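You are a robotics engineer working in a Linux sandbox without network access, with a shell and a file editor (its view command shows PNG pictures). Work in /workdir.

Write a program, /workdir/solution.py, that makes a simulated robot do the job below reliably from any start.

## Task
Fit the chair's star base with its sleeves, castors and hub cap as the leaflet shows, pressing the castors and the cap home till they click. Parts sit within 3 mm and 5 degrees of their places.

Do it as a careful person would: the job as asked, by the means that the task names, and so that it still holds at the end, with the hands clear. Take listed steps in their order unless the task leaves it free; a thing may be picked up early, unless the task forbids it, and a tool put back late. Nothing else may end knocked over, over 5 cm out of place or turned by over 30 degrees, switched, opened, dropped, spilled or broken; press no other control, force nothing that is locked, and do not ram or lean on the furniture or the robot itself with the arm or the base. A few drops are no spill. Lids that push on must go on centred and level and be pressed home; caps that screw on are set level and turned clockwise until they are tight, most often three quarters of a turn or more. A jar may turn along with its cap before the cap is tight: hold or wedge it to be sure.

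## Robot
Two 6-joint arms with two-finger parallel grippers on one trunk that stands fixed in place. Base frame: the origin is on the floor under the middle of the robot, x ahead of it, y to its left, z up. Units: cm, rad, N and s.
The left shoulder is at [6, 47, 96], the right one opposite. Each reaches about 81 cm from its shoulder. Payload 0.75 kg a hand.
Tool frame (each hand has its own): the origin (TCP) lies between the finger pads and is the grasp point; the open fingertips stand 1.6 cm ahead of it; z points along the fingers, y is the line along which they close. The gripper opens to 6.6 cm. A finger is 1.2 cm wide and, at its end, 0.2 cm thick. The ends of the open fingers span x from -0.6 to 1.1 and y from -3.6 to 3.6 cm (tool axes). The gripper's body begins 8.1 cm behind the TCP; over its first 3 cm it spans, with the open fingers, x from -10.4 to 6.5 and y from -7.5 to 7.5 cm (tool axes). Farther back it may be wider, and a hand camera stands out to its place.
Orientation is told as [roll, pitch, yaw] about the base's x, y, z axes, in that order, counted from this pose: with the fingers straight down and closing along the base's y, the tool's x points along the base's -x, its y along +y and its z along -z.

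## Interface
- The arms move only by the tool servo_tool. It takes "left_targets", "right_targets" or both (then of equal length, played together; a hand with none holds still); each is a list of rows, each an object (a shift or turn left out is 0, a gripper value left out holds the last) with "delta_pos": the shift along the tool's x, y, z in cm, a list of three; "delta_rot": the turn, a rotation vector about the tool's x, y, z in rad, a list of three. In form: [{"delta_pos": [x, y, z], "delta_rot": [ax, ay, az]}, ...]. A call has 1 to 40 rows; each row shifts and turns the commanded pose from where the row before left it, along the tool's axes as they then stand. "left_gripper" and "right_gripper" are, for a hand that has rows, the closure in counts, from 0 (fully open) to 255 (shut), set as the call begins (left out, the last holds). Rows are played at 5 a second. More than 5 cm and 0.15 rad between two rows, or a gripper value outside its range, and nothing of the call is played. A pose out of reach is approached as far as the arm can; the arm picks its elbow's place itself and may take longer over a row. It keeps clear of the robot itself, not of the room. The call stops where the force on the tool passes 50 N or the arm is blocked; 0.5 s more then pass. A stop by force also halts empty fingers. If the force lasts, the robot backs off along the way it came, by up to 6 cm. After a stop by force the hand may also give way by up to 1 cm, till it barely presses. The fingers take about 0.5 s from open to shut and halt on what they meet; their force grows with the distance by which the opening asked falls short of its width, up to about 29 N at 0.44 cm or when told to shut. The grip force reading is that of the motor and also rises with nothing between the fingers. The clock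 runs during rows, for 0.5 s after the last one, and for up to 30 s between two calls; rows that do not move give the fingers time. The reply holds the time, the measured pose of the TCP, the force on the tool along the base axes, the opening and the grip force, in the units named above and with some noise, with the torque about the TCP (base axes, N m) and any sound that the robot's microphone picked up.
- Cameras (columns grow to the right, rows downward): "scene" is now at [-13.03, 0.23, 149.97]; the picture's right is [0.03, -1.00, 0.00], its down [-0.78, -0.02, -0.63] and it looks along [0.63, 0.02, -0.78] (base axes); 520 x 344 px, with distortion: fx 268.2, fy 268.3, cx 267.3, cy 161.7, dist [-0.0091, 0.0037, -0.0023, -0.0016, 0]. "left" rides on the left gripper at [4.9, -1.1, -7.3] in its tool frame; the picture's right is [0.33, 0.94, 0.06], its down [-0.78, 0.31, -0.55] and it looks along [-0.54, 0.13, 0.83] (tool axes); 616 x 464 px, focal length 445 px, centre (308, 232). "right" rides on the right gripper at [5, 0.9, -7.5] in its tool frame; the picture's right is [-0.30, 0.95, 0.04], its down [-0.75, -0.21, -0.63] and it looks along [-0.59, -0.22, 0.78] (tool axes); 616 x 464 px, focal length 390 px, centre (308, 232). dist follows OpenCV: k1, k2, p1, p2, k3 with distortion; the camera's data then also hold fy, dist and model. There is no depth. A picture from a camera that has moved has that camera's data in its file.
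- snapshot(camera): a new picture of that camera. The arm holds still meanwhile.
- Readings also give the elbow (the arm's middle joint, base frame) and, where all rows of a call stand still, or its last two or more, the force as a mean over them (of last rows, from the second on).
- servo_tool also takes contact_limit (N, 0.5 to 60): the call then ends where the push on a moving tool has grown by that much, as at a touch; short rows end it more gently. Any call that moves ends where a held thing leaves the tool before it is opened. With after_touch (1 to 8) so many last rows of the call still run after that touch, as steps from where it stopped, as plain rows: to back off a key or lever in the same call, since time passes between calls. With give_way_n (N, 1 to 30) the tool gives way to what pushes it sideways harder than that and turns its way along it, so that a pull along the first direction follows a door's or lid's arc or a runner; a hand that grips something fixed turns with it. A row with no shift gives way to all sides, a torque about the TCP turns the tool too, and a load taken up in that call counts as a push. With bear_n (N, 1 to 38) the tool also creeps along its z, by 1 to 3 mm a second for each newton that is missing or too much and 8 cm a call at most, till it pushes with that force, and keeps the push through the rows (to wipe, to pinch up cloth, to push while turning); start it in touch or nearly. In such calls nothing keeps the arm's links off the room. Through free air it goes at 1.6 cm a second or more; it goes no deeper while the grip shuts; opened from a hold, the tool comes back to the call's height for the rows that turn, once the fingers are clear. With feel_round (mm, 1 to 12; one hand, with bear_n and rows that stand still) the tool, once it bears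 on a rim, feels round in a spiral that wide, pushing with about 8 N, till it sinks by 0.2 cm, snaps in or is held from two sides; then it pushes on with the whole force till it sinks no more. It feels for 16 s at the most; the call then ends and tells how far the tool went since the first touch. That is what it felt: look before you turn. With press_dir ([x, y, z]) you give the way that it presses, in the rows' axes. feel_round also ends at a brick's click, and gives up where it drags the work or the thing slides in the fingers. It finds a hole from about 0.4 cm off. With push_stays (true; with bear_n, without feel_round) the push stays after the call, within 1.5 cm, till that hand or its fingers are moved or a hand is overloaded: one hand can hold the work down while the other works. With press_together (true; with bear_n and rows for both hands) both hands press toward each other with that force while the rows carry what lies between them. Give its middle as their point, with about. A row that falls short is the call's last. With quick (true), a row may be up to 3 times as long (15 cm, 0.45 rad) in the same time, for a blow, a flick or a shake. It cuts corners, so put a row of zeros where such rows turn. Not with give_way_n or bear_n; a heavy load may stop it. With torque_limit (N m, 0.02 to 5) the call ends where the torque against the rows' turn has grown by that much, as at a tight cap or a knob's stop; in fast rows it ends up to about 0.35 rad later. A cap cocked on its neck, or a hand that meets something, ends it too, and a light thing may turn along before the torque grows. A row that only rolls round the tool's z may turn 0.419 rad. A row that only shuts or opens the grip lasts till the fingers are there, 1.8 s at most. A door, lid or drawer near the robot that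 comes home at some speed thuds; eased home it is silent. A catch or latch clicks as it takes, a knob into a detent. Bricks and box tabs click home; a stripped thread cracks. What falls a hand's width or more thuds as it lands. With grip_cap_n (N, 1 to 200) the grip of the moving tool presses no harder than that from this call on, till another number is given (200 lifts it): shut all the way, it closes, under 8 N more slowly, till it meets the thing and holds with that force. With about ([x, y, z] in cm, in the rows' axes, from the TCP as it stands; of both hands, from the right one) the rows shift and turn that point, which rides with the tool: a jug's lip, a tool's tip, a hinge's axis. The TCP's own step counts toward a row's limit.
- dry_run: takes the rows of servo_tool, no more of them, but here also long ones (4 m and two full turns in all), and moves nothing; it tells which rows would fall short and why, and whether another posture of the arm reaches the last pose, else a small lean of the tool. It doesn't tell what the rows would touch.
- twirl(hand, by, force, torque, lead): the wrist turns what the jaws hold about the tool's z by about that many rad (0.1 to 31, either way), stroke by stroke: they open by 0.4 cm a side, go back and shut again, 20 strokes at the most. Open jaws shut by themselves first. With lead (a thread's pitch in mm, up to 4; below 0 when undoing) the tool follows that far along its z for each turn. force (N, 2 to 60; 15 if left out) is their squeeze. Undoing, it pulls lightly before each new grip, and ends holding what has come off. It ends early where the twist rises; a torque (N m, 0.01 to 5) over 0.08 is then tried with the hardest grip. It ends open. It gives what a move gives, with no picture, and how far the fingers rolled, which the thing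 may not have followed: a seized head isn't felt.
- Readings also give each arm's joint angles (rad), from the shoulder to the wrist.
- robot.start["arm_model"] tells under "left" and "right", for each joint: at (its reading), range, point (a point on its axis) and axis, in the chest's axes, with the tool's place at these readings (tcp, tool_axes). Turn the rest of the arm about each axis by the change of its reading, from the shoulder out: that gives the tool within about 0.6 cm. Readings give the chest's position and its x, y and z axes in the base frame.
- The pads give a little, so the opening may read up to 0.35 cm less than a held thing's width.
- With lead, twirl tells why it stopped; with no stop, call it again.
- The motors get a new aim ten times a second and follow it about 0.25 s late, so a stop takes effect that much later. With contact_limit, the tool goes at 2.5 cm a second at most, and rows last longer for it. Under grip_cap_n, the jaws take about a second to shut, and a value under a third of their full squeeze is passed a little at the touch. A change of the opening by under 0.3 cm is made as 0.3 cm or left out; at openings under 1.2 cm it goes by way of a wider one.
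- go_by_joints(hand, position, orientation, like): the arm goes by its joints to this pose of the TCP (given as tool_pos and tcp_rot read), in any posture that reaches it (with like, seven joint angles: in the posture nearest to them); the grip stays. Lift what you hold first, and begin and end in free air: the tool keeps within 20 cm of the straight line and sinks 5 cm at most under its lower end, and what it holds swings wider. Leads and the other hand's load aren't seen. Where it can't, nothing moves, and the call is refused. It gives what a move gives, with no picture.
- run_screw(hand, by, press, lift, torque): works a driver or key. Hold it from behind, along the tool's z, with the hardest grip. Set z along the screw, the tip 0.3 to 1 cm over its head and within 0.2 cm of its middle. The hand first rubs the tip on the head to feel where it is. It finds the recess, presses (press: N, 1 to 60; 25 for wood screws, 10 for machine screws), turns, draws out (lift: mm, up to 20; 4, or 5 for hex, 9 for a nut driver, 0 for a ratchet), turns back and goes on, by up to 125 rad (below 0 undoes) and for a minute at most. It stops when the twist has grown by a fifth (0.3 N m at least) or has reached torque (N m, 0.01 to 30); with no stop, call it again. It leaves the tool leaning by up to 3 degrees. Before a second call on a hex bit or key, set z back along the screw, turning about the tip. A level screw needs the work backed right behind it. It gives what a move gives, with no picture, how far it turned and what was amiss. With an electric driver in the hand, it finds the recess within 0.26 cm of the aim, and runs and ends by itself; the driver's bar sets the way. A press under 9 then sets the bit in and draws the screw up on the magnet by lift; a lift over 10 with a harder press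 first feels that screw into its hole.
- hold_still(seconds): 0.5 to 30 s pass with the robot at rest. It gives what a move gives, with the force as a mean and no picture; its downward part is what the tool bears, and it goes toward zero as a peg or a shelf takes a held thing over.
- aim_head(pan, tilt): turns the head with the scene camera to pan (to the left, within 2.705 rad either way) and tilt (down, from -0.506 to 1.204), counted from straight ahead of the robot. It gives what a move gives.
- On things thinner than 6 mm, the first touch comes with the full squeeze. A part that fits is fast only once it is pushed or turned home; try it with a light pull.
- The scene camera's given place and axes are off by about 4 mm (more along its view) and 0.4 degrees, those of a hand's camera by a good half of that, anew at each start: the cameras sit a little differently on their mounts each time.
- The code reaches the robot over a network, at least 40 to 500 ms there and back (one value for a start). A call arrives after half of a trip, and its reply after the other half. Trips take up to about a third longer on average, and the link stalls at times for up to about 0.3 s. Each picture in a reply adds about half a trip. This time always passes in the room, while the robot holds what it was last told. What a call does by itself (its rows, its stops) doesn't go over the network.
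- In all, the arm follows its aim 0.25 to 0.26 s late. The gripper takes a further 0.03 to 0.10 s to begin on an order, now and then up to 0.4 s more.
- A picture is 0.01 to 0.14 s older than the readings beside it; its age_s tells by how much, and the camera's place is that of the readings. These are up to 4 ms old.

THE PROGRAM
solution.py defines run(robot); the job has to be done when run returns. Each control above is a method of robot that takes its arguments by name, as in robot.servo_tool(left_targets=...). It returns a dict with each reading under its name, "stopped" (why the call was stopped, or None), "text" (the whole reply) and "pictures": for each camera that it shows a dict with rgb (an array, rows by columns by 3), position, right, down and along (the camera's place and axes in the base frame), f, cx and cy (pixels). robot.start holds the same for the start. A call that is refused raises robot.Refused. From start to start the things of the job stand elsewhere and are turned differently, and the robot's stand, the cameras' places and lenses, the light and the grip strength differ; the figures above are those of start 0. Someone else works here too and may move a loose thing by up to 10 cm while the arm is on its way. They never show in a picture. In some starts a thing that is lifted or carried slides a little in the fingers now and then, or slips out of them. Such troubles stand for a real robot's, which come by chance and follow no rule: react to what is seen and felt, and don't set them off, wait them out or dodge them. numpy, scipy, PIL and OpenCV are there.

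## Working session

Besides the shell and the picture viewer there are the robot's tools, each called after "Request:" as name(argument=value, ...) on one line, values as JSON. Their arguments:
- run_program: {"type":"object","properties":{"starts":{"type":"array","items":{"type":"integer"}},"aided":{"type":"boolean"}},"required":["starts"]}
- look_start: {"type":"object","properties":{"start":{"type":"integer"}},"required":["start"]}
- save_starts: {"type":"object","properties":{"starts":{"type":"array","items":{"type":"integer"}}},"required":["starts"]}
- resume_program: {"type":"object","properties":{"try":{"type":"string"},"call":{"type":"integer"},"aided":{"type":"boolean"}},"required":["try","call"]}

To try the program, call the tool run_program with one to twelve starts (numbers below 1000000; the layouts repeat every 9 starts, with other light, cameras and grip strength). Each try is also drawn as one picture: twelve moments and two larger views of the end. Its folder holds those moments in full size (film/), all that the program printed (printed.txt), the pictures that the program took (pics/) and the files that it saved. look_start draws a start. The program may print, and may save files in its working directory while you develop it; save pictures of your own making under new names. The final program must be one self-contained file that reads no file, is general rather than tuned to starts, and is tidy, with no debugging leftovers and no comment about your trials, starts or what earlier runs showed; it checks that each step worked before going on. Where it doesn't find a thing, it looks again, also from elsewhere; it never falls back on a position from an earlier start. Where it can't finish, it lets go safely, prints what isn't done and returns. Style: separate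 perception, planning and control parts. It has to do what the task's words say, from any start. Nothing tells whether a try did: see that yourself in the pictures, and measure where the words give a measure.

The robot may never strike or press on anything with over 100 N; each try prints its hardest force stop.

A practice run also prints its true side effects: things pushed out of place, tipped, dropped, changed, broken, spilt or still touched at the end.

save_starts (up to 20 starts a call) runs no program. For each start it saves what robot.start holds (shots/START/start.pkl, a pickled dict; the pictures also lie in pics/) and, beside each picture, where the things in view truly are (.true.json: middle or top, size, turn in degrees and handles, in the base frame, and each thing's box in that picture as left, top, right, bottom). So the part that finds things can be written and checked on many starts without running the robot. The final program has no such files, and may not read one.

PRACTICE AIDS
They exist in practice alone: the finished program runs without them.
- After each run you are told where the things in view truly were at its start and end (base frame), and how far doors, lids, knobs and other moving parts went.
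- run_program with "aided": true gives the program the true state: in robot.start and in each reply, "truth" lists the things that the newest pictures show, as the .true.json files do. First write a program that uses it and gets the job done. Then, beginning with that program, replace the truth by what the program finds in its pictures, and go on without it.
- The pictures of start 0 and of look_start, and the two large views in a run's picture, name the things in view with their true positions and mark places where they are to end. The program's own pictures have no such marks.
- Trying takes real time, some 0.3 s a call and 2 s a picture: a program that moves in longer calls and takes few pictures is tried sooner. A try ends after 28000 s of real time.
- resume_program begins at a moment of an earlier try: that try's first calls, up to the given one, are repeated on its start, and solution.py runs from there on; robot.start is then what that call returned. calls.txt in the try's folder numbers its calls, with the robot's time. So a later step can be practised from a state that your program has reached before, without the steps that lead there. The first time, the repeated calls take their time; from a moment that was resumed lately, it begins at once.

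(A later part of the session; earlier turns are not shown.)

View /workdir/tmp/m1.png

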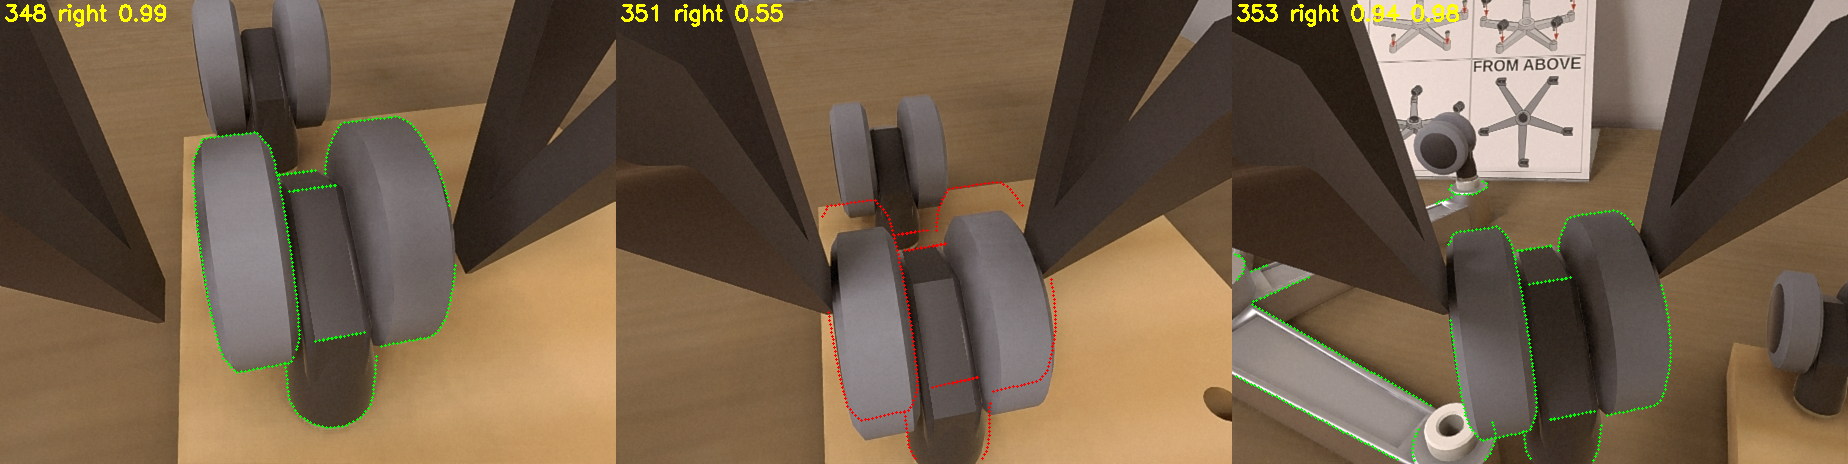

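Request:
run_program(starts=[135,136,137,138,139,140,141,142,143,144,145,146])

```text
start 135: the program ran to its end; ended at 955 s after 433 calls; force stops 0; side effects: none; picture: runs/025_start135/film.png
truly, at the start (base frame, cm): star base middle [61.0, 17.1, 76.5], turned -92.0 degrees; castor sleeve middle [42.5, 50.1, 76.6], turned -95.0 degrees; castor sleeve middle [47.9, 50.7, 76.6], turned -87.0 degrees; castor sleeve middle [52.4, 50.6, 76.6], turned -90.0 degrees; castor sleeve middle [56.3, 49.7, 76.6], turned -101.0 degrees; castor sleeve middle [64.5, 50.3, 76.6], turned -84.0 degrees; twin castor middle [47.6, -25.4, 78.5], turned 2.0 degrees; twin castor middle [48.0, -34.8, 78.5], turned 2.0 degrees; twin castor middle [57.4, -25.0, 78.5], turned 2.0 degrees; twin castor middle [57.7, -34.4, 78.5], turned 2.0 degrees; twin castor middle [67.1, -24.6, 78.5], turned 2.0 degrees; hub cap middle [40.2, 62.0, 75.1], turned 100.0 degrees
truly, at the end (base frame, cm): star base middle [56.8, 7.8, 76.5], turned -79.0 degrees; castor sleeve middle [80.6, -2.0, 77.4], turned 82.0 degrees; twin castor middle [73.8, 25.7, 80.9], turned 178.0 degrees; twin castor middle [46.8, 27.8, 80.9], turned -116.0 degrees; twin castor middle [57.3, -14.7, 80.9], turned 33.0 degrees; twin castor middle [80.3, -0.5, 80.9], turned 104.0 degrees; twin castor middle [36.3, 5.0, 80.9], turned 61.0 degrees; hub cap middle [59.0, 8.2, 79.4], turned -71.0 degrees
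[433] All parts are fitted.

start 136: the program ran to its end; ended at 995 s after 428 calls; force stops 0; side effects: none; picture: runs/025_start136/film.png
truly, at the start (base frame, cm): star base middle [53.3, 0.7, 76.1], turned -89.0 degrees; castor sleeve middle [30.2, 37.1, 76.3], turned -73.0 degrees; castor sleeve middle [38.7, 36.6, 76.3], turned -106.0 degrees; castor sleeve middle [42.5, 36.0, 76.3], turned -102.0 degrees; castor sleeve middle [46.5, 36.5, 76.3], turned -82.0 degrees; castor sleeve middle [53.0, 35.9, 76.3], turned -72.0 degrees; twin castor middle [35.0, -36.2, 78.2], turned 0.0 degrees; twin castor middle [35.1, -45.9, 78.2], turned 0.0 degrees; twin castor middle [45.0, -36.2, 78.2], turned 0.0 degrees; twin castor middle [45.1, -45.8, 78.2], turned 0.0 degrees; twin castor middle [55.1, -36.1, 78.2], turned 0.0 degrees; hub cap middle [38.4, 51.4, 74.6], turned 106.0 degrees
truly, at the end (base frame, cm): star base middle [48.7, 1.1, 76.1], turned -90.0 degrees; castor sleeve middle [43.4, -22.4, 77.1], turned 34.0 degrees; castor sleeve middle [70.9, -13.4, 77.1], turned 108.0 degrees; twin castor middle [69.4, 15.5, 80.6], turned 179.0 degrees; twin castor middle [42.8, 23.1, 80.6], turned -115.0 degrees; twin castor middle [44.7, -21.5, 80.6], turned 35.0 degrees; twin castor middle [70.5, -12.0, 80.6], turned 106.0 degrees; twin castor middle [27.0, 2.5, 80.6], turned 67.0 degrees; hub cap middle [51.0, 1.1, 79.1], turned -30.0 degrees
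[428] All parts are fitted.

start 137: the program ran to its end; ended at 945 s after 413 calls; force stops 0; side effects: none; picture: runs/025_start137/film.png
truly, at the start (base frame, cm): star base middle [52.1, 8.3, 77.4], turned -86.0 degrees; castor sleeve middle [29.1, 41.6, 77.5], turned -74.0 degrees; castor sleeve middle [36.2, 39.6, 77.5], turned -81.0 degrees; castor sleeve middle [42.3, 40.0, 77.5], turned -69.0 degrees; castor sleeve middle [45.7, 41.9, 77.5], turned -94.0 degrees; castor sleeve middle [52.8, 45.0, 77.5], turned -78.0 degrees; twin castor middle [41.6, -32.7, 79.4], turned 6.0 degrees; twin castor middle [42.5, -41.9, 79.4], turned 6.0 degrees; twin castor middle [51.2, -31.7, 79.4], turned 6.0 degrees; twin castor middle [52.2, -40.9, 79.4], turned 6.0 degrees; twin castor middle [60.8, -30.7, 79.4], turned 6.0 degrees; hub cap middle [29.8, 49.5, 75.9], turned 99.0 degrees
truly, at the end (base frame, cm): star base middle [49.0, 6.9, 77.4], turned -76.0 degrees; castor sleeve middle [73.2, -1.3, 78.3], turned 86.0 degrees; twin castor middle [64.9, 25.7, 81.7], turned 179.0 degrees; twin castor middle [38.0, 26.1, 81.7], turned -110.0 degrees; twin castor middle [50.9, -15.4, 81.7], turned 35.0 degrees; twin castor middle [72.8, 0.1, 81.7], turned 108.0 degrees; twin castor middle [28.9, 2.9, 81.7], turned 66.0 degrees; hub cap middle [51.2, 7.4, 80.2], turned 87.0 degrees
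[413] All parts are fitted.

start 138: the program ran to its end; ended at 826 s after 417 calls; force stops 0; side effects: none; picture: runs/025_start138/film.png
truly, at the start (base frame, cm): star base middle [53.2, 1.2, 76.0], turned -97.0 degrees; castor sleeve middle [42.4, 36.7, 76.1], turned -86.0 degrees; castor sleeve middle [47.1, 33.4, 76.1], turned -102.0 degrees; castor sleeve middle [51.2, 33.2, 76.1], turned -81.0 degrees; castor sleeve middle [57.8, 32.9, 76.1], turned -92.0 degrees; castor sleeve middle [62.2, 35.4, 76.1], turned -102.0 degrees; twin castor middle [37.0, -38.5, 77.9], turned -5.0 degrees; twin castor middle [36.2, -47.5, 77.9], turned -5.0 degrees; twin castor middle [46.3, -39.4, 77.9], turned -5.0 degrees; twin castor middle [45.5, -48.4, 77.9], turned -5.0 degrees; twin castor middle [55.7, -40.3, 77.9], turned -5.0 degrees; hub cap middle [51.6, 40.7, 74.6], turned 96.0 degrees
truly, at the end (base frame, cm): star base middle [49.1, 0.5, 76.0], turned -91.0 degrees; castor sleeve middle [69.6, -13.4, 76.9], turned 108.0 degrees; twin castor middle [68.7, 13.7, 80.2], turned 178.0 degrees; twin castor middle [44.0, 21.2, 80.2], turned -116.0 degrees; twin castor middle [44.9, -20.4, 80.2], turned 34.0 degrees; twin castor middle [69.2, -12.0, 80.2], turned 106.0 degrees; twin castor middle [28.9, 2.2, 80.2], turned 65.0 degrees; hub cap middle [51.3, 0.5, 78.7], turned 128.0 degrees
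[417] All parts are fitted.

start 139: the program ran to its end; ended at 942 s after 448 calls; force stops 0; side effects: none; picture: runs/025_start139/film.png
truly, at the start (base frame, cm): star base middle [51.3, -3.2, 76.1], turned -85.0 degrees; castor sleeve middle [34.9, 35.9, 76.3], turned -103.0 degrees; castor sleeve middle [39.6, 35.8, 76.3], turned -104.0 degrees; castor sleeve middle [45.1, 35.3, 76.3], turned -106.0 degrees; castor sleeve middle [53.0, 33.7, 76.3], turned -89.0 degrees; castor sleeve middle [58.5, 32.6, 76.3], turned -92.0 degrees; twin castor middle [32.3, -39.9, 78.1], turned -5.0 degrees; twin castor middle [31.6, -49.1, 78.1], turned -5.0 degrees; twin castor middle [41.8, -40.7, 78.1], turned -5.0 degrees; twin castor middle [41.1, -49.9, 78.1], turned -5.0 degrees; twin castor middle [51.4, -41.6, 78.1], turned -5.0 degrees; hub cap middle [52.5, 39.3, 74.7], turned 68.0 degrees
truly, at the end (base frame, cm): star base middle [47.2, -0.1, 76.1], turned -90.0 degrees; castor sleeve middle [42.1, -22.4, 77.0], turned 29.0 degrees; castor sleeve middle [68.3, -13.9, 77.0], turned 108.0 degrees; twin castor middle [66.9, 13.6, 80.4], turned 178.0 degrees; twin castor middle [43.1, 21.0, 80.4], turned -51.0 degrees; twin castor middle [26.5, 1.3, 80.4], turned 68.0 degrees; twin castor middle [67.9, -12.5, 80.4], turned 106.0 degrees; twin castor middle [43.3, -21.5, 80.4], turned 35.0 degrees; hub cap middle [49.4, -0.1, 78.9], turned 86.0 degrees
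[219] castor of leg 5: the part slipped out of the fingers; trying again
[224] castor of leg 5: the part is not where it was; trying again
[361] castor of leg 2: the part slipped out of the fingers; trying again
[448] All parts are fitted.

start 140: the program ran to its end; ended at 797 s after 429 calls; force stops 0; side effects: none; picture: runs/025_start140/film.png
truly, at the start (base frame, cm): star base middle [49.3, -4.1, 76.2], turned -96.0 degrees; castor sleeve middle [33.0, 33.6, 76.4], turned -101.0 degrees; castor sleeve middle [40.2, 33.1, 76.4], turned -85.0 degrees; castor sleeve middle [45.8, 37.0, 76.4], turned -86.0 degrees; castor sleeve middle [52.8, 34.6, 76.4], turned -74.0 degrees; castor sleeve middle [58.1, 33.3, 76.4], turned -81.0 degrees; twin castor middle [34.4, -38.9, 78.3], turned -2.0 degrees; twin castor middle [34.0, -48.4, 78.3], turned -2.0 degrees; twin castor middle [44.3, -39.3, 78.3], turned -2.0 degrees; twin castor middle [43.9, -48.9, 78.3], turned -2.0 degrees; twin castor middle [54.2, -39.8, 78.3], turned -2.0 degrees; hub cap middle [58.1, 47.2, 74.8], turned 110.0 degrees
truly, at the end (base frame, cm): star base middle [45.8, -1.3, 76.2], turned -94.0 degrees; castor sleeve middle [39.0, -24.1, 77.2], turned 76.0 degrees; castor sleeve middle [66.8, -17.1, 77.2], turned 113.0 degrees; twin castor middle [67.3, 11.5, 80.7], turned 178.0 degrees; twin castor middle [41.5, 20.8, 80.7], turned -119.0 degrees; twin castor middle [40.3, -23.2, 80.7], turned 34.0 degrees; twin castor middle [66.4, -15.7, 80.7], turned 106.0 degrees; twin castor middle [25.2, 0.9, 80.7], turned 28.0 degrees; hub cap middle [48.1, -1.5, 79.2], turned 61.0 degrees
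[429] All parts are fitted.

start 141: the program ran to its end; ended at 870 s after 409 calls; force stops 0; side effects: none; picture: runs/025_start141/film.png
truly, at the start (base frame, cm): star base middle [53.4, -1.7, 76.2], turned -89.0 degrees; castor sleeve middle [35.0, 32.2, 76.4], turned -104.0 degrees; castor sleeve middle [41.5, 34.2, 76.4], turned -83.0 degrees; castor sleeve middle [45.7, 36.5, 76.4], turned -70.0 degrees; castor sleeve middle [51.9, 36.3, 76.4], turned -82.0 degrees; castor sleeve middle [57.0, 37.1, 76.4], turned -75.0 degrees; twin castor middle [43.7, -39.7, 78.4], turned 5.0 degrees; twin castor middle [44.6, -49.4, 78.4], turned 5.0 degrees; twin castor middle [53.8, -38.9, 78.4], turned 5.0 degrees; twin castor middle [54.6, -48.5, 78.4], turned 5.0 degrees; twin castor middle [63.8, -38.0, 78.4], turned 5.0 degrees; hub cap middle [53.5, 45.3, 74.7], turned 55.0 degrees
truly, at the end (base frame, cm): star base middle [49.9, 0.7, 76.2], turned -92.0 degrees; castor sleeve middle [43.8, -22.7, 77.2], turned 46.0 degrees; castor sleeve middle [71.8, -14.6, 77.2], turned 106.0 degrees; twin castor middle [44.5, 23.1, 80.8], turned -121.0 degrees; twin castor middle [71.2, 14.6, 80.8], turned 177.0 degrees; twin castor middle [71.4, -13.1, 80.8], turned 105.0 degrees; twin castor middle [45.1, -21.9, 80.8], turned 34.0 degrees; twin castor middle [28.1, 2.8, 80.8], turned 67.0 degrees; hub cap middle [52.2, 0.6, 79.2], turned 8.0 degrees
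[409] All parts are fitted.

start 142: the program ran to its end; ended at 873 s after 434 calls; force stops 0; side effects: none; picture: runs/025_start142/film.png
truly, at the start (base frame, cm): star base middle [59.3, 11.0, 76.1], turned -91.0 degrees; castor sleeve middle [44.6, 43.8, 76.3], turned -110.0 degrees; castor sleeve middle [49.7, 44.3, 76.3], turned -89.0 degrees; castor sleeve middle [56.0, 44.0, 76.3], turned -88.0 degrees; castor sleeve middle [64.2, 44.7, 76.3], turned -91.0 degrees; castor sleeve middle [69.0, 45.0, 76.3], turned -113.0 degrees; twin castor middle [45.1, -29.0, 78.2], turned -3.0 degrees; twin castor middle [44.6, -38.4, 78.2], turned -3.0 degrees; twin castor middle [54.8, -29.6, 78.2], turned -3.0 degrees; twin castor middle [54.3, -38.9, 78.2], turned -3.0 degrees; twin castor middle [64.6, -30.1, 78.2], turned -3.0 degrees; hub cap middle [68.3, 52.0, 74.7], turned 136.0 degrees
truly, at the end (base frame, cm): star base middle [55.2, 7.2, 76.1], turned -79.0 degrees; castor sleeve middle [79.1, -2.5, 77.1], turned 83.0 degrees; twin castor middle [72.3, 25.3, 80.5], turned 174.0 degrees; twin castor middle [45.2, 27.3, 80.5], turned -114.0 degrees; twin castor middle [55.7, -15.3, 80.5], turned 32.0 degrees; twin castor middle [78.8, -1.1, 80.5], turned 103.0 degrees; twin castor middle [34.6, 4.4, 80.5], turned 60.0 degrees; hub cap middle [57.4, 7.7, 79.0], turned 99.0 degrees
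[434] All parts are fitted.

start 143: the program ran to its end; ended at 841 s after 407 calls; force stops 0; side effects: none; picture: runs/025_start143/film.png
truly, at the start (base frame, cm): star base middle [53.4, 12.5, 75.9], turned -92.0 degrees; castor sleeve middle [33.6, 47.1, 76.0], turned -84.0 degrees; castor sleeve middle [40.4, 46.5, 76.0], turned -87.0 degrees; castor sleeve middle [45.5, 46.6, 76.0], turned -100.0 degrees; castor sleeve middle [49.5, 46.4, 76.0], turned -91.0 degrees; castor sleeve middle [55.9, 46.8, 76.0], turned -82.0 degrees; twin castor middle [35.7, -29.0, 77.9], turned -1.0 degrees; twin castor middle [35.5, -38.5, 77.9], turned -1.0 degrees; twin castor middle [45.5, -29.2, 77.9], turned -1.0 degrees; twin castor middle [45.4, -38.7, 77.9], turned -1.0 degrees; twin castor middle [55.4, -29.4, 77.9], turned -1.0 degrees; hub cap middle [47.1, 58.3, 74.4], turned 100.0 degrees
truly, at the end (base frame, cm): star base middle [49.6, 7.5, 75.9], turned -76.0 degrees; castor sleeve middle [74.3, -1.1, 76.8], turned 86.0 degrees; twin castor middle [66.1, 26.6, 80.3], turned 179.0 degrees; twin castor middle [38.5, 27.4, 80.3], turned -114.0 degrees; twin castor middle [51.2, -15.2, 80.3], turned 35.0 degrees; twin castor middle [73.8, 0.3, 80.3], turned 108.0 degrees; twin castor middle [28.9, 3.8, 80.3], turned 65.0 degrees; hub cap middle [51.9, 8.1, 78.8], turned 45.0 degrees
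[407] All parts are fitted.

start 144: the program ran to its end; ended at 971 s after 417 calls; force stops 0; side effects: none; picture: runs/025_start144/film.png
truly, at the start (base frame, cm): star base middle [61.0, 17.1, 76.5], turned -92.0 degrees; castor sleeve middle [42.6, 50.1, 76.6], turned -95.0 degrees; castor sleeve middle [47.9, 50.7, 76.6], turned -87.0 degrees; castor sleeve middle [52.4, 50.6, 76.6], turned -90.0 degrees; castor sleeve middle [56.4, 49.7, 76.6], turned -101.0 degrees; castor sleeve middle [64.5, 50.3, 76.6], turned -84.0 degrees; twin castor middle [47.6, -25.4, 78.5], turned 2.0 degrees; twin castor middle [48.0, -34.8, 78.5], turned 2.0 degrees; twin castor middle [57.3, -25.0, 78.5], turned 2.0 degrees; twin castor middle [57.7, -34.4, 78.5], turned 2.0 degrees; twin castor middle [67.1, -24.7, 78.5], turned 2.0 degrees; hub cap middle [40.2, 62.0, 75.1], turned 100.0 degrees
truly, at the end (base frame, cm): star base middle [57.1, 8.8, 76.5], turned -79.0 degrees; castor sleeve middle [80.9, -0.9, 77.4], turned 82.0 degrees; twin castor middle [74.1, 26.7, 80.9], turned 177.0 degrees; twin castor middle [47.2, 28.8, 80.9], turned -113.0 degrees; twin castor middle [57.6, -13.7, 80.9], turned 33.0 degrees; twin castor middle [80.6, 0.5, 80.9], turned 105.0 degrees; twin castor middle [36.6, 6.0, 80.9], turned 60.0 degrees; hub cap middle [59.3, 9.2, 79.4], turned 140.0 degrees
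[357] castor of leg 1: the part is not where it was; trying again
[417] All parts are fitted.

start 145: the program ran to its end; ended at 987 s after 438 calls; force stops 0; side effects: none; picture: runs/025_start145/film.png
truly, at the start (base frame, cm): star base middle [53.3, 0.7, 76.1], turned -89.0 degrees; castor sleeve middle [30.2, 37.1, 76.3], turned -73.0 degrees; castor sleeve middle [38.7, 36.6, 76.3], turned -106.0 degrees; castor sleeve middle [42.5, 36.1, 76.3], turned -102.0 degrees; castor sleeve middle [46.5, 36.5, 76.3], turned -82.0 degrees; castor sleeve middle [53.0, 35.9, 76.3], turned -72.0 degrees; twin castor middle [35.0, -36.2, 78.2], turned 0.0 degrees; twin castor middle [35.1, -45.9, 78.2], turned 0.0 degrees; twin castor middle [45.0, -36.1, 78.2], turned 0.0 degrees; twin castor middle [45.1, -45.8, 78.2], turned 0.0 degrees; twin castor middle [55.1, -36.1, 78.2], turned 0.0 degrees; hub cap middle [38.4, 51.4, 74.6], turned 106.0 degrees
truly, at the end (base frame, cm): star base middle [49.2, 1.2, 76.1], turned -90.0 degrees; castor sleeve middle [71.3, -13.4, 77.1], turned 108.0 degrees; twin castor middle [43.4, 23.2, 80.6], turned -114.0 degrees; twin castor middle [70.0, 15.6, 80.6], turned 179.0 degrees; twin castor middle [45.0, -21.3, 80.6], turned 34.0 degrees; twin castor middle [70.9, -11.9, 80.6], turned 107.0 degrees; twin castor middle [27.5, 2.7, 80.6], turned 67.0 degrees; hub cap middle [51.5, 1.2, 79.1], turned -60.0 degrees
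[123] sleeve of leg 2: the part is not where it was; trying again
[225] castor of leg 5: the part slipped out of the fingers; trying again
[438] All parts are fitted.

start 146: the program ran to its end; ended at 797 s after 414 calls; force stops 0; side effects: none; picture: runs/025_start146/film.png
truly, at the start (base frame, cm): star base middle [52.1, 8.3, 77.4], turned -86.0 degrees; castor sleeve middle [29.1, 41.6, 77.5], turned -74.0 degrees; castor sleeve middle [36.2, 39.6, 77.5], turned -81.0 degrees; castor sleeve middle [42.3, 40.0, 77.5], turned -69.0 degrees; castor sleeve middle [45.7, 41.9, 77.5], turned -94.0 degrees; castor sleeve middle [52.8, 45.0, 77.5], turned -78.0 degrees; twin castor middle [41.6, -32.7, 79.4], turned 6.0 degrees; twin castor middle [42.5, -41.9, 79.4], turned 6.0 degrees; twin castor middle [51.2, -31.7, 79.4], turned 6.0 degrees; twin castor middle [52.2, -40.9, 79.4], turned 6.0 degrees; twin castor middle [60.8, -30.7, 79.4], turned 6.0 degrees; hub cap middle [29.8, 49.5, 75.9], turned 99.0 degrees
truly, at the end (base frame, cm): star base middle [49.2, 6.6, 77.4], turned -76.0 degrees; castor sleeve middle [73.3, -1.8, 78.3], turned 86.0 degrees; twin castor middle [65.2, 25.3, 81.7], turned -180.0 degrees; twin castor middle [38.4, 25.9, 81.7], turned -109.0 degrees; twin castor middle [50.8, -15.6, 81.7], turned 35.0 degrees; twin castor middle [72.9, -0.4, 81.7], turned 108.0 degrees; twin castor middle [28.9, 2.9, 81.7], turned 66.0 degrees; hub cap middle [51.4, 7.2, 80.2], turned 89.0 degrees
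[414] All parts are fitted.
```

```bash
cd /workdir && ls && wc -l src/*.py && cat src/10_geometry.py src/20_shapes.py
```

```text
__pycache__
dev
pics
runs
shots
solution.py
src
start0
tmp
  174 src/10_geometry.py
  206 src/20_shapes.py
  220 src/30_vision.py
  267 src/35_belief.py
  280 src/50_planning.py
  185 src/60_control.py
  115 src/70_scout.py
  292 src/80_job.py
 1739 total
"""Fit a chair's star base with its five sleeves, five castors and hub cap.

The parts go on in the leaflet's order.  Both hands turn the base on the table to bring
each leg within reach.  Lengths are in cm, angles in rad; a pose is a 4 x 4 matrix.
"""
from collections import namedtuple
from copy import copy
from dataclasses import dataclass
from functools import lru_cache
from itertools import product

import cv2
import numpy as np
from scipy.spatial import ConvexHull
from scipy.spatial.transform import Rotation

SIDES = ("left", "right")
OPEN_GAP = 6.6


class Trouble(Exception):
    """A step did not work."""


# ======================================================================================
# Geometry
# ======================================================================================

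QUARTER = np.pi / 2
DOWN = np.diag([-1.0, 1.0, -1.0, 1.0])  # the tool with its fingers straight down


def pose(position=(0, 0, 0), rotation=None):
    result = np.eye(4)
    result[:3, 3] = position
    if rotation is not None:
        result[:3, :3] = rotation
    return result


def shift(x=0.0, y=0.0, z=0.0):
    return pose((x, y, z))


def turn(x=0.0, y=0.0, z=0.0):
    """The pose that turns by a rotation vector."""
    return pose(rotation=cv2.Rodrigues(np.array([x, y, z], float))[0])


def nudge(step):
    """The pose of a shift and a rotation vector, given as six numbers."""
    return pose(step[:3], cv2.Rodrigues(np.array(step[3:], float))[0])


def hand_pose(position, yaw=0.0, tilt=0.0):
    """A tool that faces along yaw, its fingers tilted forward from straight down."""
    return pose(position) @ turn(z=yaw) @ turn(y=-tilt) @ DOWN


def scaled(frame, factor):
    return pose(frame[:3, 3] * factor, frame[:3, :3])


def inverse(frame):
    return pose(-frame[:3, 3] @ frame[:3, :3], frame[:3, :3].T)


def step_between(first, second):
    """The shift and rotation vector, in the axes of first, that lead to second."""
    change = inverse(first) @ second
    return np.r_[change[:3, 3], Rotation.from_matrix(change[:3, :3]).as_rotvec()]


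def moved(frame, points):
    return np.asarray(points, float) @ frame[:3, :3].T + frame[:3, 3]


def unit(vectors):
    return vectors / np.maximum(np.linalg.norm(vectors, axis=-1, keepdims=True), 1e-9)


def wrapped(angle):
    return (angle + np.pi) % (2 * np.pi) - np.pi


def heading(vector):
    return np.arctan2(vector[1], vector[0])


def apart(first, second):
    """The distance between two points as seen from above."""
    return np.hypot(first[0] - second[0], first[1] - second[1])


def lean(frame):
    """The angle between a pose's z and the vertical."""
    return np.arccos(np.clip(frame[2, 2], -1, 1))


def twist(first, second):
    """The angle by which two poses are turned against each other."""
    return np.arccos(np.clip((np.sum(first[:3, :3] * second[:3, :3]) - 1) / 2, -1, 1))


def line(first, second, stride=3.0, swing=0.12):
    """Evenly spaced poses that lead from first (left out) to second."""
    step = step_between(first, second)
    count = int(np.ceil(max(np.linalg.norm(step[:3]) / stride, np.linalg.norm(step[3:]) / swing, 1)))
    return [first @ nudge(step * (i + 1) / count) for i in range(count)]


class Linkage:
    """Kinematics of one arm: waist, shoulder, elbow, forearm roll, wrist pitch, wrist roll."""

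    JOINTS = [0, 1, 3, 4, 5, 6]
    NEUTRAL_AXES = np.eye(3)[[2, 1, 1, 2, 1, 2]]

    def __init__(self, model, chest):
        points, axes = np.array(model["point"]), np.array(model["axis"])
        back, neutral, self.signs = np.eye(4), [], np.ones(6)
        for i, j in enumerate(self.JOINTS):
            neutral.append(moved(back, points[j]))
            self.signs[i] = np.sign(back[:3, :3] @ axes[j] @ self.NEUTRAL_AXES[i])
            back = back @ pose(points[j]) @ turn(*(-model["at"][j] * axes[j])) @ pose(-points[j])
        self.shoulder = np.round(chest, 1) + points[1]
        self.upper = (neutral[2] - neutral[1]) * [1, 0, 1]
        self.fore = np.linalg.norm(points[5] - points[3])
        self.hand = np.linalg.norm(model["tcp"] - points[5])
        self.limits = np.sort(np.array(model["range"])[self.JOINTS] * self.signs[:, None], axis=1)

    def frames(self, q):
        """The frames at the six joints and at the tool."""
        links = (self.shoulder, (0, 0, 0), self.upper, (0, 0, self.fore), (0, 0, 0), (0, 0, 0))
        chain, frame = [], np.eye(4)
        for link, axis, angle in zip(links, self.NEUTRAL_AXES, q):
            frame = frame @ pose(link, cv2.Rodrigues(axis * angle)[0])
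            chain.append(frame)
        return chain + [frame @ shift(z=self.hand)]

    def forward(self, q):
        return self.frames(q)[-1]

    def levers(self, q, point):
        """The joints' torques (N m) for each newton that a point of the tool pushes down with."""
        *joints, tool = self.frames(q)
        return np.array([np.cross(moved(tool, point) - frame[:3, 3], frame[:3, :3] @ axis)[2] / 100
                         for frame, axis in zip(joints, self.NEUTRAL_AXES)])

    def wrist(self, tool):
        """From the shoulder to the wrist."""
        return tool[:3, 3] - self.hand * tool[:3, 2] - self.shoulder

    def solve(self, tool):
        """The joint angles, elbow up, that put the tool at a pose."""
        wrist, upper = self.wrist(tool), np.linalg.norm(self.upper)
        crank = np.arctan2(self.upper[0], self.upper[2])
        bend = np.arccos(np.clip((wrist @ wrist - upper**2 - self.fore**2) / (2 * upper * self.fore), -1, 1))
        rise = np.arctan2(self.fore * np.sin(bend), upper + self.fore * np.cos(bend))
        waist, elbow = heading(wrist), bend + crank
        shoulder = np.arctan2(np.hypot(*wrist[:2]), wrist[2]) - rise - crank
        rest = (turn(z=waist) @ turn(y=shoulder + elbow)).T @ tool
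        return np.array([waist, shoulder, elbow, heading(rest[:, 2]), lean(rest),
                         np.arctan2(rest[2, 1], -rest[2, 0])])

    def overhang(self, q):
        """How far, in m, the wrist stands out from the shoulder; the arm sags with it."""
        return (self.upper[0] * np.cos(q[1]) + self.upper[2] * np.sin(q[1])
                + self.fore * np.sin(q[1] + q[2])) / 100

    def as_read(self, q):
        """Joint angles in the form that the robot uses."""
        return np.insert(q * self.signs, 2, 0.0).tolist()


# ======================================================================================
# The shapes of the parts, at their nominal size
# ======================================================================================

# An edge's tone tells whether its inside is the paler side, the darker side or either.
PALE, DARK, EITHER = range(3)
TONE_MIXES = np.array([[0.0, 0.0, 1.0], [-0.8, -0.2, 0.0]], np.float32)


class Piece:
    """A convex solid, or a flat face seen from one side.  Its outline is looked for if it has a tone."""

    def __init__(self, corners, tone=None, facing=None):
        self.corners, self.tone, self.facing = np.array(corners, float), tone, facing
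        self.middle = (self.corners.min(0) + self.corners.max(0)) / 2
        self.radius = np.linalg.norm(self.corners - self.middle, axis=1).max()
        if facing is None:
            self.walls = np.unique(ConvexHull(self.corners).equations.round(5), axis=0)

    def placed(self, frame):
        facing = None if self.facing is None else frame[:3, :3] @ self.facing
        return Piece(moved(frame, self.corners), self.tone, facing)

    def distance(self, points):
        """About how far the nearest of some points is from this solid; below zero inside."""
        return (points @ self.walls[:, :3].T + self.walls[:, 3]).max(1).min()

    def hides(self, eye, points, margin):
        """Which points lie in or behind this solid, grown by a margin, as seen from the eye."""
        rays = points - eye
        hidden = np.linalg.norm(np.cross(unit(rays), self.middle - eye), axis=1) < self.radius + margin
        if hidden.any():
            room = margin - self.walls[:, :3] @ eye - self.walls[:, 3]
            rate = rays[hidden] @ self.walls[:, :3].T + 1e-12
            enter = np.where(rate < 0, room / rate, 0).max(1)
            leave = np.where(rate > 0, room / rate, 1).min(1)
            hidden[hidden] = enter < np.minimum(leave, 1)
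        return hidden


def circle(radius, height, count=48):
    angles = np.arange(count) * 2 * np.pi / count
    return np.c_[radius * np.cos(angles), radius * np.sin(angles), np.full(count, height)]


def lathed(profile, tone=None):
    """A solid about z through (radius, height) pairs."""
    return Piece(np.vstack([circle(*ring) for ring in profile]), tone)


def disc(radius, height, tone, side=1):
    return Piece(circle(radius, height), tone, np.array([0, 0, side], float))


def placed(shape, frame):
    return [piece.placed(frame) for piece in shape]


def solids(shape):
    return [piece for piece in shape if piece.facing is None]


# The base has its origin on the table under the hub and its first leg along x.
LEG_STEP = 2 * np.pi / 5
LEG_LENGTH, LEG_TOP, SOCKET_TOP, HUB_TOP, BEVEL = 24.0, 2.83, 3.99, 5.1, 0.21


def leg_half_width(radius):
    return 2.489 - 0.0462 * radius


def base_shape():
    edge = np.array([[r, side * leg_half_width(r), LEG_TOP] for r in np.linspace(3.2, 22.9, 11) for side in (1, -1)])
    socket = [lathed([(1.85, 0), (1.85, SOCKET_TOP)]), disc(1.85, SOCKET_TOP, PALE), disc(0.805, SOCKET_TOP, DARK)]
    leg = [Piece(edge, PALE, np.array([0, 0, 1.0])), Piece(np.vstack([edge, edge * [1, 1, 0]]))]
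    leg += placed(socket, shift(LEG_LENGTH))
    hub = [lathed([(4.116, 0), (4.116, HUB_TOP - 0.25)]), disc(4.116, HUB_TOP, PALE), disc(2.403, HUB_TOP, DARK)]
    return hub + [piece for i in range(5) for piece in placed(leg, turn(z=i * LEG_STEP))]


# A part has its origin on its axis, in the face that it rests on when it is home.
SLEEVE_TOP = 0.95
AXLE, WHEEL_RADIUS = np.array([1.5, 0.0, 3.43]), 2.443


def sleeve_shape():
    return [lathed([(1.174, 0), (1.174, 0.755), (1.15, 0.78)], PALE), disc(0.553, 0.78, DARK),
            lathed([(0.7, -2.15), (0.8, -2.0), (0.8, 0.1)], PALE), disc(0.553, -2.15, DARK, -1)]


def castor_shape(wheel_tones=(EITHER, DARK), stem_tone=None):
    rim, face = wheel_tones
    wheel = [lathed([(2.14, 0.729), (WHEEL_RADIUS, 0.929), (WHEEL_RADIUS, 2.006), (2.14, 2.205)], rim),
             disc(1.751, 2.21, face)]
    creases = [(-0.834, 2.968), (1.473, 4.793), (3.434, 4.076), (3.889, 2.086), (1.963, 0.6)]
    crease = lathed([(0.003, -0.5), (0.003, 0.5)], EITHER)
    housing = [Piece([(x, y, z) for x, z in creases + [(-0.6, 0.8)] for y in (-0.6, 0.6)])]
    housing += [crease.placed(shift(x, 0, z) @ turn(QUARTER)) for x, z in creases]
    shank = [lathed([(1.006, 0.159), (1.006, 2.2)], DARK), lathed([(1.05, 1.8), (1.05, 2.3)]),
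             lathed([(0.35, -2.3), (0.55, -2.05), (0.55, 0.2)], stem_tone)]
    return housing + shank + [piece for side in (1, -1) for piece in placed(wheel, pose(AXLE) @ turn(side * QUARTER))]


CASTOR_BODY = castor_shape((None, None), EITHER)  # with all but the wheels looked for


def cap_shape():
    return [lathed([(2.817, 0), (2.817, 0.97), (2.547, 1.245), (1.2, 1.418)], EITHER), disc(2.817, 0.97, EITHER),
            lathed([(2.225, -0.773), (2.368, -0.63), (2.368, 0.1)])]


# The sleeves stand ready on a rack with pegs, the castors in a block.
RACK_TOP, BLOCK_TOP, CASTOR_LEAN = 1.18, 3.0, 0.08


def board_shape(length, width, height):
    corners = np.array(list(product((-length / 2, length / 2), (-width / 2, width / 2), (0, height))))
    return [Piece(corners), Piece(corners[1::2], EITHER, np.array([0, 0, 1.0]))]


def rack_shape():
    peg = lathed([(0.42, 0), (0.42, RACK_TOP + 1.2)])
    return board_shape(27.2, 5.84, RACK_TOP) + [peg.placed(shift(5.44 * i)) for i in range(-2, 3)]


def all_round(rests, count, arc=2 * np.pi):
    return [turn(z=i * arc / count) @ rest for rest in rests for i in range(count)]


def laid(shape, turns):
    """The poses in which a shape, turned in these ways, rests on the ground."""
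    return [shift(z=-min(moved(way, piece.corners)[:, 2].min() for piece in shape)) @ way for way in turns]


# The pads close on the frame's origin, along its y; the hand can tilt about that line through an arc.
# On a round part, the spin tells by how much the grip is turned against the first one.
Grip = namedtuple("Grip", "frame width cost arc spin", defaults=(0.0, 2 * np.pi, 0.0))


def round_grips(frame, width, cost=0.0):
    return [Grip(turn(z=spin + half) @ frame, width, cost, spin=spin)
            for half in (0, np.pi) for spin in np.arange(12) * np.pi / 12]


@dataclass(frozen=True, eq=False)
class Kind:
    name: str
    count: int
    shape: list
    radius: float
    rests: list                 # the poses in which it stands ready, from the table's top
    falls: list = ()            # the poses in which it may end up on the table, or on its holder
    tipped: list = ()           # poses from which it drops into the most similar of those
    holder_top: float = 0.0
    middle: tuple = (0, 0, 0)
    foot: float = 0.0           # how deep it goes into its seat
    grips: list = ()
    crown: tuple = (0, 0, 0)    # where a fingertip can bear on it from above
    tilt: float = 0.1           # the hand's tilt at which its camera sees enough of it
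    clicks: bool = False


BASE = Kind("base", 1, base_shape(), 25.9, all_round([pose()], 28, LEG_STEP))
RACK = Kind("rack", 1, rack_shape(), 13.9, all_round([pose()], 60, np.pi))
BLOCK = Kind("block", 1, board_shape(26.0, 16.4, BLOCK_TOP), 15.4, all_round([pose()], 60, np.pi))
SLEEVE = Kind(
    "sleeve", 5, sleeve_shape(), 1.2, [shift(z=2.15 + RACK_TOP)],
    falls=laid(sleeve_shape(), [pose(), turn(y=np.pi)] + all_round([turn(y=1.39)], 24)),
    tipped=laid(sleeve_shape(), all_round([turn(y=1.85), turn(y=-1.85)], 12)), holder_top=RACK_TOP,
    middle=(0, 0, 0.4), foot=2.15, crown=(0, 0.8, SLEEVE_TOP),
    grips=round_grips(shift(z=0.45), 2.3) + round_grips(shift(z=-1.3) @ turn(y=np.pi), 1.6, 0.4)
    + [Grip(shift(z=-0.6) @ turn(way), 3.1, 0.8) for way in (QUARTER, -QUARTER)])
CASTOR = Kind(
    "castor", 5, castor_shape(), 3.0, all_round([shift(z=BLOCK_TOP) @ turn(y=CASTOR_LEAN)], 24),
    falls=laid(castor_shape(), all_round([turn(y=0.92), turn(z=0.26) @ turn(y=-1.62)], 12)
               + all_round([turn(QUARTER), turn(-QUARTER)], 6)), holder_top=BLOCK_TOP,
    middle=AXLE, foot=2.3, crown=(1.1, 1.4, 5.85), tilt=0.3, clicks=True,
    grips=[Grip(shift(0.8, 0, 3.2) @ way, 4.5) for way in all_round([pose()], 2)]
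    + [Grip(pose(AXLE) @ turn(y=swing) @ turn(z=way) @ shift(-1.5), 4.9, 1.0, np.pi)
       for swing in np.arange(12) * np.pi / 6 for way in (QUARTER, -QUARTER)])
CAP = Kind(
    "cap", 1, cap_shape(), 2.85, [shift(z=0.773)],
    middle=(0, 0, 0.5), foot=0.773, crown=(0, 0.6, 1.42), clicks=True,
    grips=round_grips(shift(z=0.65), 5.6))
LEG_GRIP, LEG_WIDTH = (21.2, 0, 1.3), 3.0  # where the fingertips hold a leg, just behind its socket


@lru_cache
def shaded_shape(kind):
    """Between the fingers a pale part may be darker than what is behind it."""
    return [Piece(piece.corners, EITHER if piece.tone == PALE else piece.tone, piece.facing) for piece in kind.shape]


# Points midway between the fingers, in the tool's frame: at their ends, and where they hold a part.
FINGERTIP = np.array([0.5, 0.0, 1.6])
PAD = np.array([0.5, 0.0, 1.15])
FINGER_CORNER = np.array([1.0, 0.0, 1.6])  # their lowest point when the hand tilts forward


def fingers_shape(gap):
    """Both fingers, in the tool's frame."""
    finger = np.array([[0.03, -0.13, 1.32], [1.11, -0.12, 1.33], [-2.23, 0.49, -5.0], [2.25, 2.81, -5.0],
                       [0.95, 0.1, 1.34], [-2.0, 2.8, -5.0], [2.0, 0.5, -5.0]])
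    return [Piece((finger + [0, gap / 2, 0]) * [1, side, 1], DARK) for side in (1, -1)]
```

```bash
cd /workdir && cat src/30_vision.py
```

```text
# ======================================================================================
# Perception: matching shapes to the edges in a picture
# ======================================================================================

Outline = namedtuple("Outline", "points pixels normals tones")
Match = namedtuple("Match", "step information support count")


def camera_pose(picture):
    axes = np.array([picture["right"], picture["down"], picture["along"]]).T
    return pose(picture["position"], Rotation.from_matrix(axes).as_matrix())


class View:
    """A picture with its lens, and the arms' joint angles and finger gaps when it was taken."""

    def __init__(self, camera, picture, joints, gaps):
        self.camera, self.joints, self.gaps, self.told = camera, joints, gaps, camera_pose(picture)
        self.focal = np.array([picture["f"], picture.get("fy", picture["f"])])
        self.centre = np.array([picture["cx"], picture["cy"]]) - 0.5
        self.distortion = picture.get("dist")
        self.rgb = cv2.GaussianBlur(np.asarray(picture["rgb"], np.float32), (0, 0), 0.8)
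        self.size = np.array(self.rgb.shape[1::-1])
        self.clear = np.zeros(self.rgb.shape[:2], np.uint8)
        self.clear[3:-3, 3:-3] = 1
        self._slopes = {}

    def project(self, points):
        """The pixels of points in the camera's frame."""
        flat = points[..., :2] / np.maximum(points[..., 2:], 0.2)
        if self.distortion is not None:
            k1, k2, p1, p2, k3 = self.distortion
            square = np.minimum((flat**2).sum(-1, keepdims=True), 4.0)
            radial = 1 + square * (k1 + square * (k2 + square * k3))
            flat = flat * (radial + 2 * (flat @ [p2, p1])[..., None]) + square * [p2, p1]
        return flat * self.focal + self.centre

    def cells(self, pixels):
        cell = np.clip(np.rint(pixels), 0, self.size - 1).astype(int)
        return cell[..., 1], cell[..., 0]

    def shows(self, pixels):
        return self.clear[self.cells(pixels)] > 0

    def without(self, shape, frame):
        """This view less the part of it that a shape covers."""
        view = copy(self)
        view.clear, view._slopes = self.clear.copy(), {}
        for piece in shape:
            hull = cv2.convexHull(np.rint(self.project(moved(frame, piece.corners))).astype(np.int32))
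            cv2.fillConvexPoly(view.clear, hull, 0)
            cv2.polylines(view.clear, [hull], True, 0, 12)
        return view

    def slopes(self, blur):
        """For each tone the outward normal of the edge at each pixel, with faint and strong edges made more alike."""
        if blur not in self._slopes:
            down, right = np.gradient(cv2.GaussianBlur(self.rgb, (0, 0), blur), axis=(0, 1))
            fall = -(right + 1j * down)
            tones = np.dstack([fall @ TONE_MIXES.T, np.sqrt((fall**2).sum(-1))])
            tones *= self.clear[..., None] / (np.abs(tones) + 7.0 / blur)
            tones[..., EITHER] *= tones[..., EITHER] / (np.abs(tones[..., EITHER]) + 1e-6)
            self._slopes[blur] = tones
        return self._slopes[blur]

    def edges_near(self, outline, reach):
        """Along each normal: how far off the best edge lies, and its strength."""
        offsets = np.arange(-reach - 1, reach + 1.01, 0.5)
        sideways = outline.normals[:, ::-1] * [1, -1]
        spots = outline.pixels[:, None] + offsets[:, None] * outline.normals[:, None]
        profile = np.mean([cv2.remap(self.rgb, np.float32(spots + aside * sideways[:, None]), None, cv2.INTER_LINEAR,
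                                     borderMode=cv2.BORDER_REPLICATE) for aside in (-1.2, 0.0, 1.2)], axis=0)
        fall = profile[:, :-2] - profile[:, 2:]
        tones = np.dstack([fall @ TONE_MIXES.T, 0.8 * np.linalg.norm(fall, axis=-1)])
        fall = tones[np.arange(len(tones)), :, outline.tones]
        before, here, after, offsets = fall[:, :-2], fall[:, 1:-1], fall[:, 2:], offsets[2:-2]
        peaks = np.where((here >= before) & (here >= after), np.maximum(here, 0), 0)
        best = np.arange(len(peaks)), (np.sqrt(peaks) * np.exp(-0.5 * (offsets / reach)**2)).argmax(1)
        bend = np.minimum(before[best] - 2 * here[best] + after[best], -1e-6)
        return offsets[best[1]] + np.clip(0.25 * (before[best] - after[best]) / bend, -0.25, 0.25), peaks[best]


def piece_outline(view, piece, frame, spacing):
    """Points round a piece's silhouette (in its own frame) and their outward normals in the picture."""
    corners = piece.corners[moved(frame, piece.corners)[:, 2] > 1.0]
    if len(corners) < 3:
        return np.zeros((0, 3)), np.zeros((0, 2))
    seen = moved(frame, corners)
    pixels = view.project(seen)
    start = cv2.convexHull(pixels.astype(np.float32), returnPoints=False)[:, 0]
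    end = np.roll(start, -1)
    sides = pixels[end] - pixels[start]
    marks = np.r_[0, np.cumsum(np.linalg.norm(sides, axis=1))]
    count = int(np.clip(marks[-1] / spacing, 10, 600))
    along = np.interp((np.arange(count) + 0.5) * marks[-1] / count, marks, np.arange(len(marks)))
    side = np.minimum(along.astype(int), len(start) - 1)
    near, far = (1 + side - along) / seen[start[side], 2], (along - side) / seen[end[side], 2]
    share = (far / (near + far))[:, None]
    normals = unit(sides[side][:, ::-1] * [1, -1])
    normals *= np.sign(((pixels[start[side]] - pixels[start].mean(0)) * normals).sum(1))[:, None]
    return corners[start[side]] * (1 - share) + corners[end[side]] * share, normals


def whole_outline(view, shape, frame, spacing=5.0):
    """The edges that a shape at a pose (camera frame) turns to the camera."""
    eye = inverse(frame)[:3, 3]
    pieces = [piece for piece in shape if piece.tone is not None
              and (piece.facing is None or piece.facing @ unit(eye - piece.middle) > 0.12)]
    traced = [piece_outline(view, piece, frame, spacing) for piece in pieces]
    points = np.vstack([np.zeros((0, 3))] + [trace[0] for trace in traced])
    normals = np.vstack([np.zeros((0, 2))] + [trace[1] for trace in traced])
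    tones = np.array([piece.tone for piece, trace in zip(pieces, traced) for _ in trace[0]], int)
    keep = np.ones(len(points), bool)
    for piece in solids(shape):
        keep[keep] = ~piece.hides(eye, points[keep], -0.02)
    return Outline(points[keep], view.project(moved(frame, points[keep])), normals[keep], tones[keep])


def outline_of(view, shape, frame, screens=(), spacing=5.0):
    """The edges that a picture would show of a shape.  Screens are (shape, pose) that may hide it."""
    outline = whole_outline(view, shape, frame, spacing)
    keep = view.shows(outline.pixels)
    for other, other_frame in screens:
        back = inverse(other_frame)
        theirs = moved(back @ frame, outline.points)
        for piece in solids(other):
            keep[keep] = ~piece.hides(back[:3, 3], theirs[keep], 0.08)
    return Outline(*(field[keep] for field in outline))


def likeness(view, outline, trials, blur):
    """How well an outline meets the picture's edges, for many trial places (camera frame) of its points."""
    normals = (outline.normals @ [1, -1j])**(1 + (outline.tones == EITHER))
    rows, columns = view.cells(view.project(trials))
    return (view.slopes(blur)[rows, columns, outline.tones] @ normals).real / len(normals)


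def thinned(outline, count):
    return Outline(*(field[::len(outline.points) // count + 1] for field in outline))


def rough_step(view, outline, frame, doubt):
    """Search the poses that the doubt (a covariance) allows, from coarse to fine."""
    chance = np.random.default_rng(0)
    outline, spread = thinned(outline, 160), np.linalg.cholesky(doubt)
    coarsest = float(np.clip(np.rint(np.ptp(outline.pixels, axis=0).max() / 50), 1, 4))
    best = np.zeros((1, 6))
    for width, count, blur in ((1.3, 4000, coarsest), (0.4, 1500, coarsest), (0.2, 1000, min(coarsest, 2.0)),
                               (0.08, 800, min(coarsest, 2.0))):
        draws = best[chance.integers(len(best), size=count)] + width * chance.normal(size=(count, 6)) @ spread.T
        draws = np.vstack([best, draws])
        oddness = (np.linalg.solve(spread, draws.T)**2).sum(0)
        trials = outline.points @ Rotation.from_rotvec(-draws[:, 3:]).as_matrix() + draws[:, None, :3]
        best = draws[np.argsort(0.002 * oddness - likeness(view, outline, moved(frame, trials), blur))[:12]]
    return best[0]


def match(view, shape, frame, doubt, screens=()):
    """Fit a shape to the picture's edges, starting from a pose (camera frame) with a covariance."""
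    nothing = Match(np.zeros(6), np.zeros((6, 6)), 0.0, 0)
    outline = outline_of(view, shape, frame, screens)
    if len(outline.points) < 12:
        return nothing
    step = rough_step(view, outline, frame, doubt)
    prior = np.linalg.inv(doubt)
    spacing = float(np.clip(len(outline.points) / 60, 2.5, 6))
    for reach in (6.0, 4.0, 3.0, 2.0, 2.0):
        here = frame @ nudge(step)
        outline = outline_of(view, shape, here, screens, spacing)
        if len(outline.points) < 12:
            return nothing
        offsets, strength = view.edges_near(outline, reach)
        rates = np.array([((view.project(moved(frame @ nudge(step + probe), outline.points)) - outline.pixels)
                           * outline.normals).sum(1) / 1e-4 for probe in 1e-4 * np.eye(6)]).T
        change = np.zeros(6)
        for _ in range(5):
            misses = offsets - rates @ change
            weights = np.clip(strength - 1.0, 0, 3) / 3 / (1 + (misses * 4 / reach)**2) * (2 / reach)**2
            swelling = rates.T @ weights  # blur may move all edges outward alike
            information = rates.T @ (rates * weights[:, None]) - np.outer(swelling, swelling) / (weights.sum() + 25)
            pull = rates.T @ (weights * offsets) - swelling * (weights @ offsets) / (weights.sum() + 25)
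            change = np.linalg.solve(information + prior, pull - prior @ step)
        step = step + change
    tolerance = np.clip(0.04 * view.focal[0] / moved(here, outline.points)[:, 2], 1.3, 1.8)
    met = (np.abs(offsets - rates @ change) < tolerance) & (strength > 1.5)
    return Match(step, information, met.mean(), len(met))


def likely_poses(view, kind, rests, ground, radius):
    """Places on the ground (a pose in the camera's frame) where a kind may be, each with a few poses; best first."""
    tile = float(np.clip(3 * kind.radius, 9, 2 * radius))
    ticks = tile * np.arange(-np.rint(radius / tile), np.rint(radius / tile) + 1)
    found = []
    for x, y in product(ticks, ticks):
        corners = moved(ground @ shift(x, y, rests[0][2, 3]), circle(0.45 * tile, 0, 6))
        if np.hypot(x, y) > radius + tile / 2 or not view.shows(view.project(corners)).any():
            continue
        pixel = max(corners[:, 2].mean(), 12) / view.focal[0]
        blur = float(np.clip(np.rint(kind.radius / pixel / 12), 2, 3))
        offsets = np.arange(-tile / 2, tile / 2, blur * pixel)
        grid = np.dstack(np.meshgrid(offsets, offsets, 0)).reshape(-1, 3)
        for rest in rests:
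            frame = ground @ shift(x, y) @ rest
            outline = thinned(whole_outline(view, kind.shape, frame), 80)
            if len(outline.points) < 12:
                continue
            scores = likeness(view, outline, moved(frame, outline.points) + (grid @ ground[:3, :3].T)[:, None], blur)
            tops = cv2.dilate(scores.reshape(len(offsets), -1), np.ones((9, 9))).ravel()
            peaks = np.flatnonzero(scores >= np.maximum(tops, 0.2))
            found += [(scores[i], pose(grid[i] + [x, y, 0]) @ rest) for i in peaks]
    places = {}
    for _, frame in sorted(found, key=lambda entry: -entry[0])[:1500]:
        middle = tuple(moved(frame, kind.middle))
        place = next((place for place in places if apart(middle, place) < 1.5 * kind.radius), middle)
        poses = places.setdefault(place, [])
        if len(poses) < 3 and all(twist(frame, other) > 0.3 for other in poses):
            poses.append(frame)
    return list(places.values())
```

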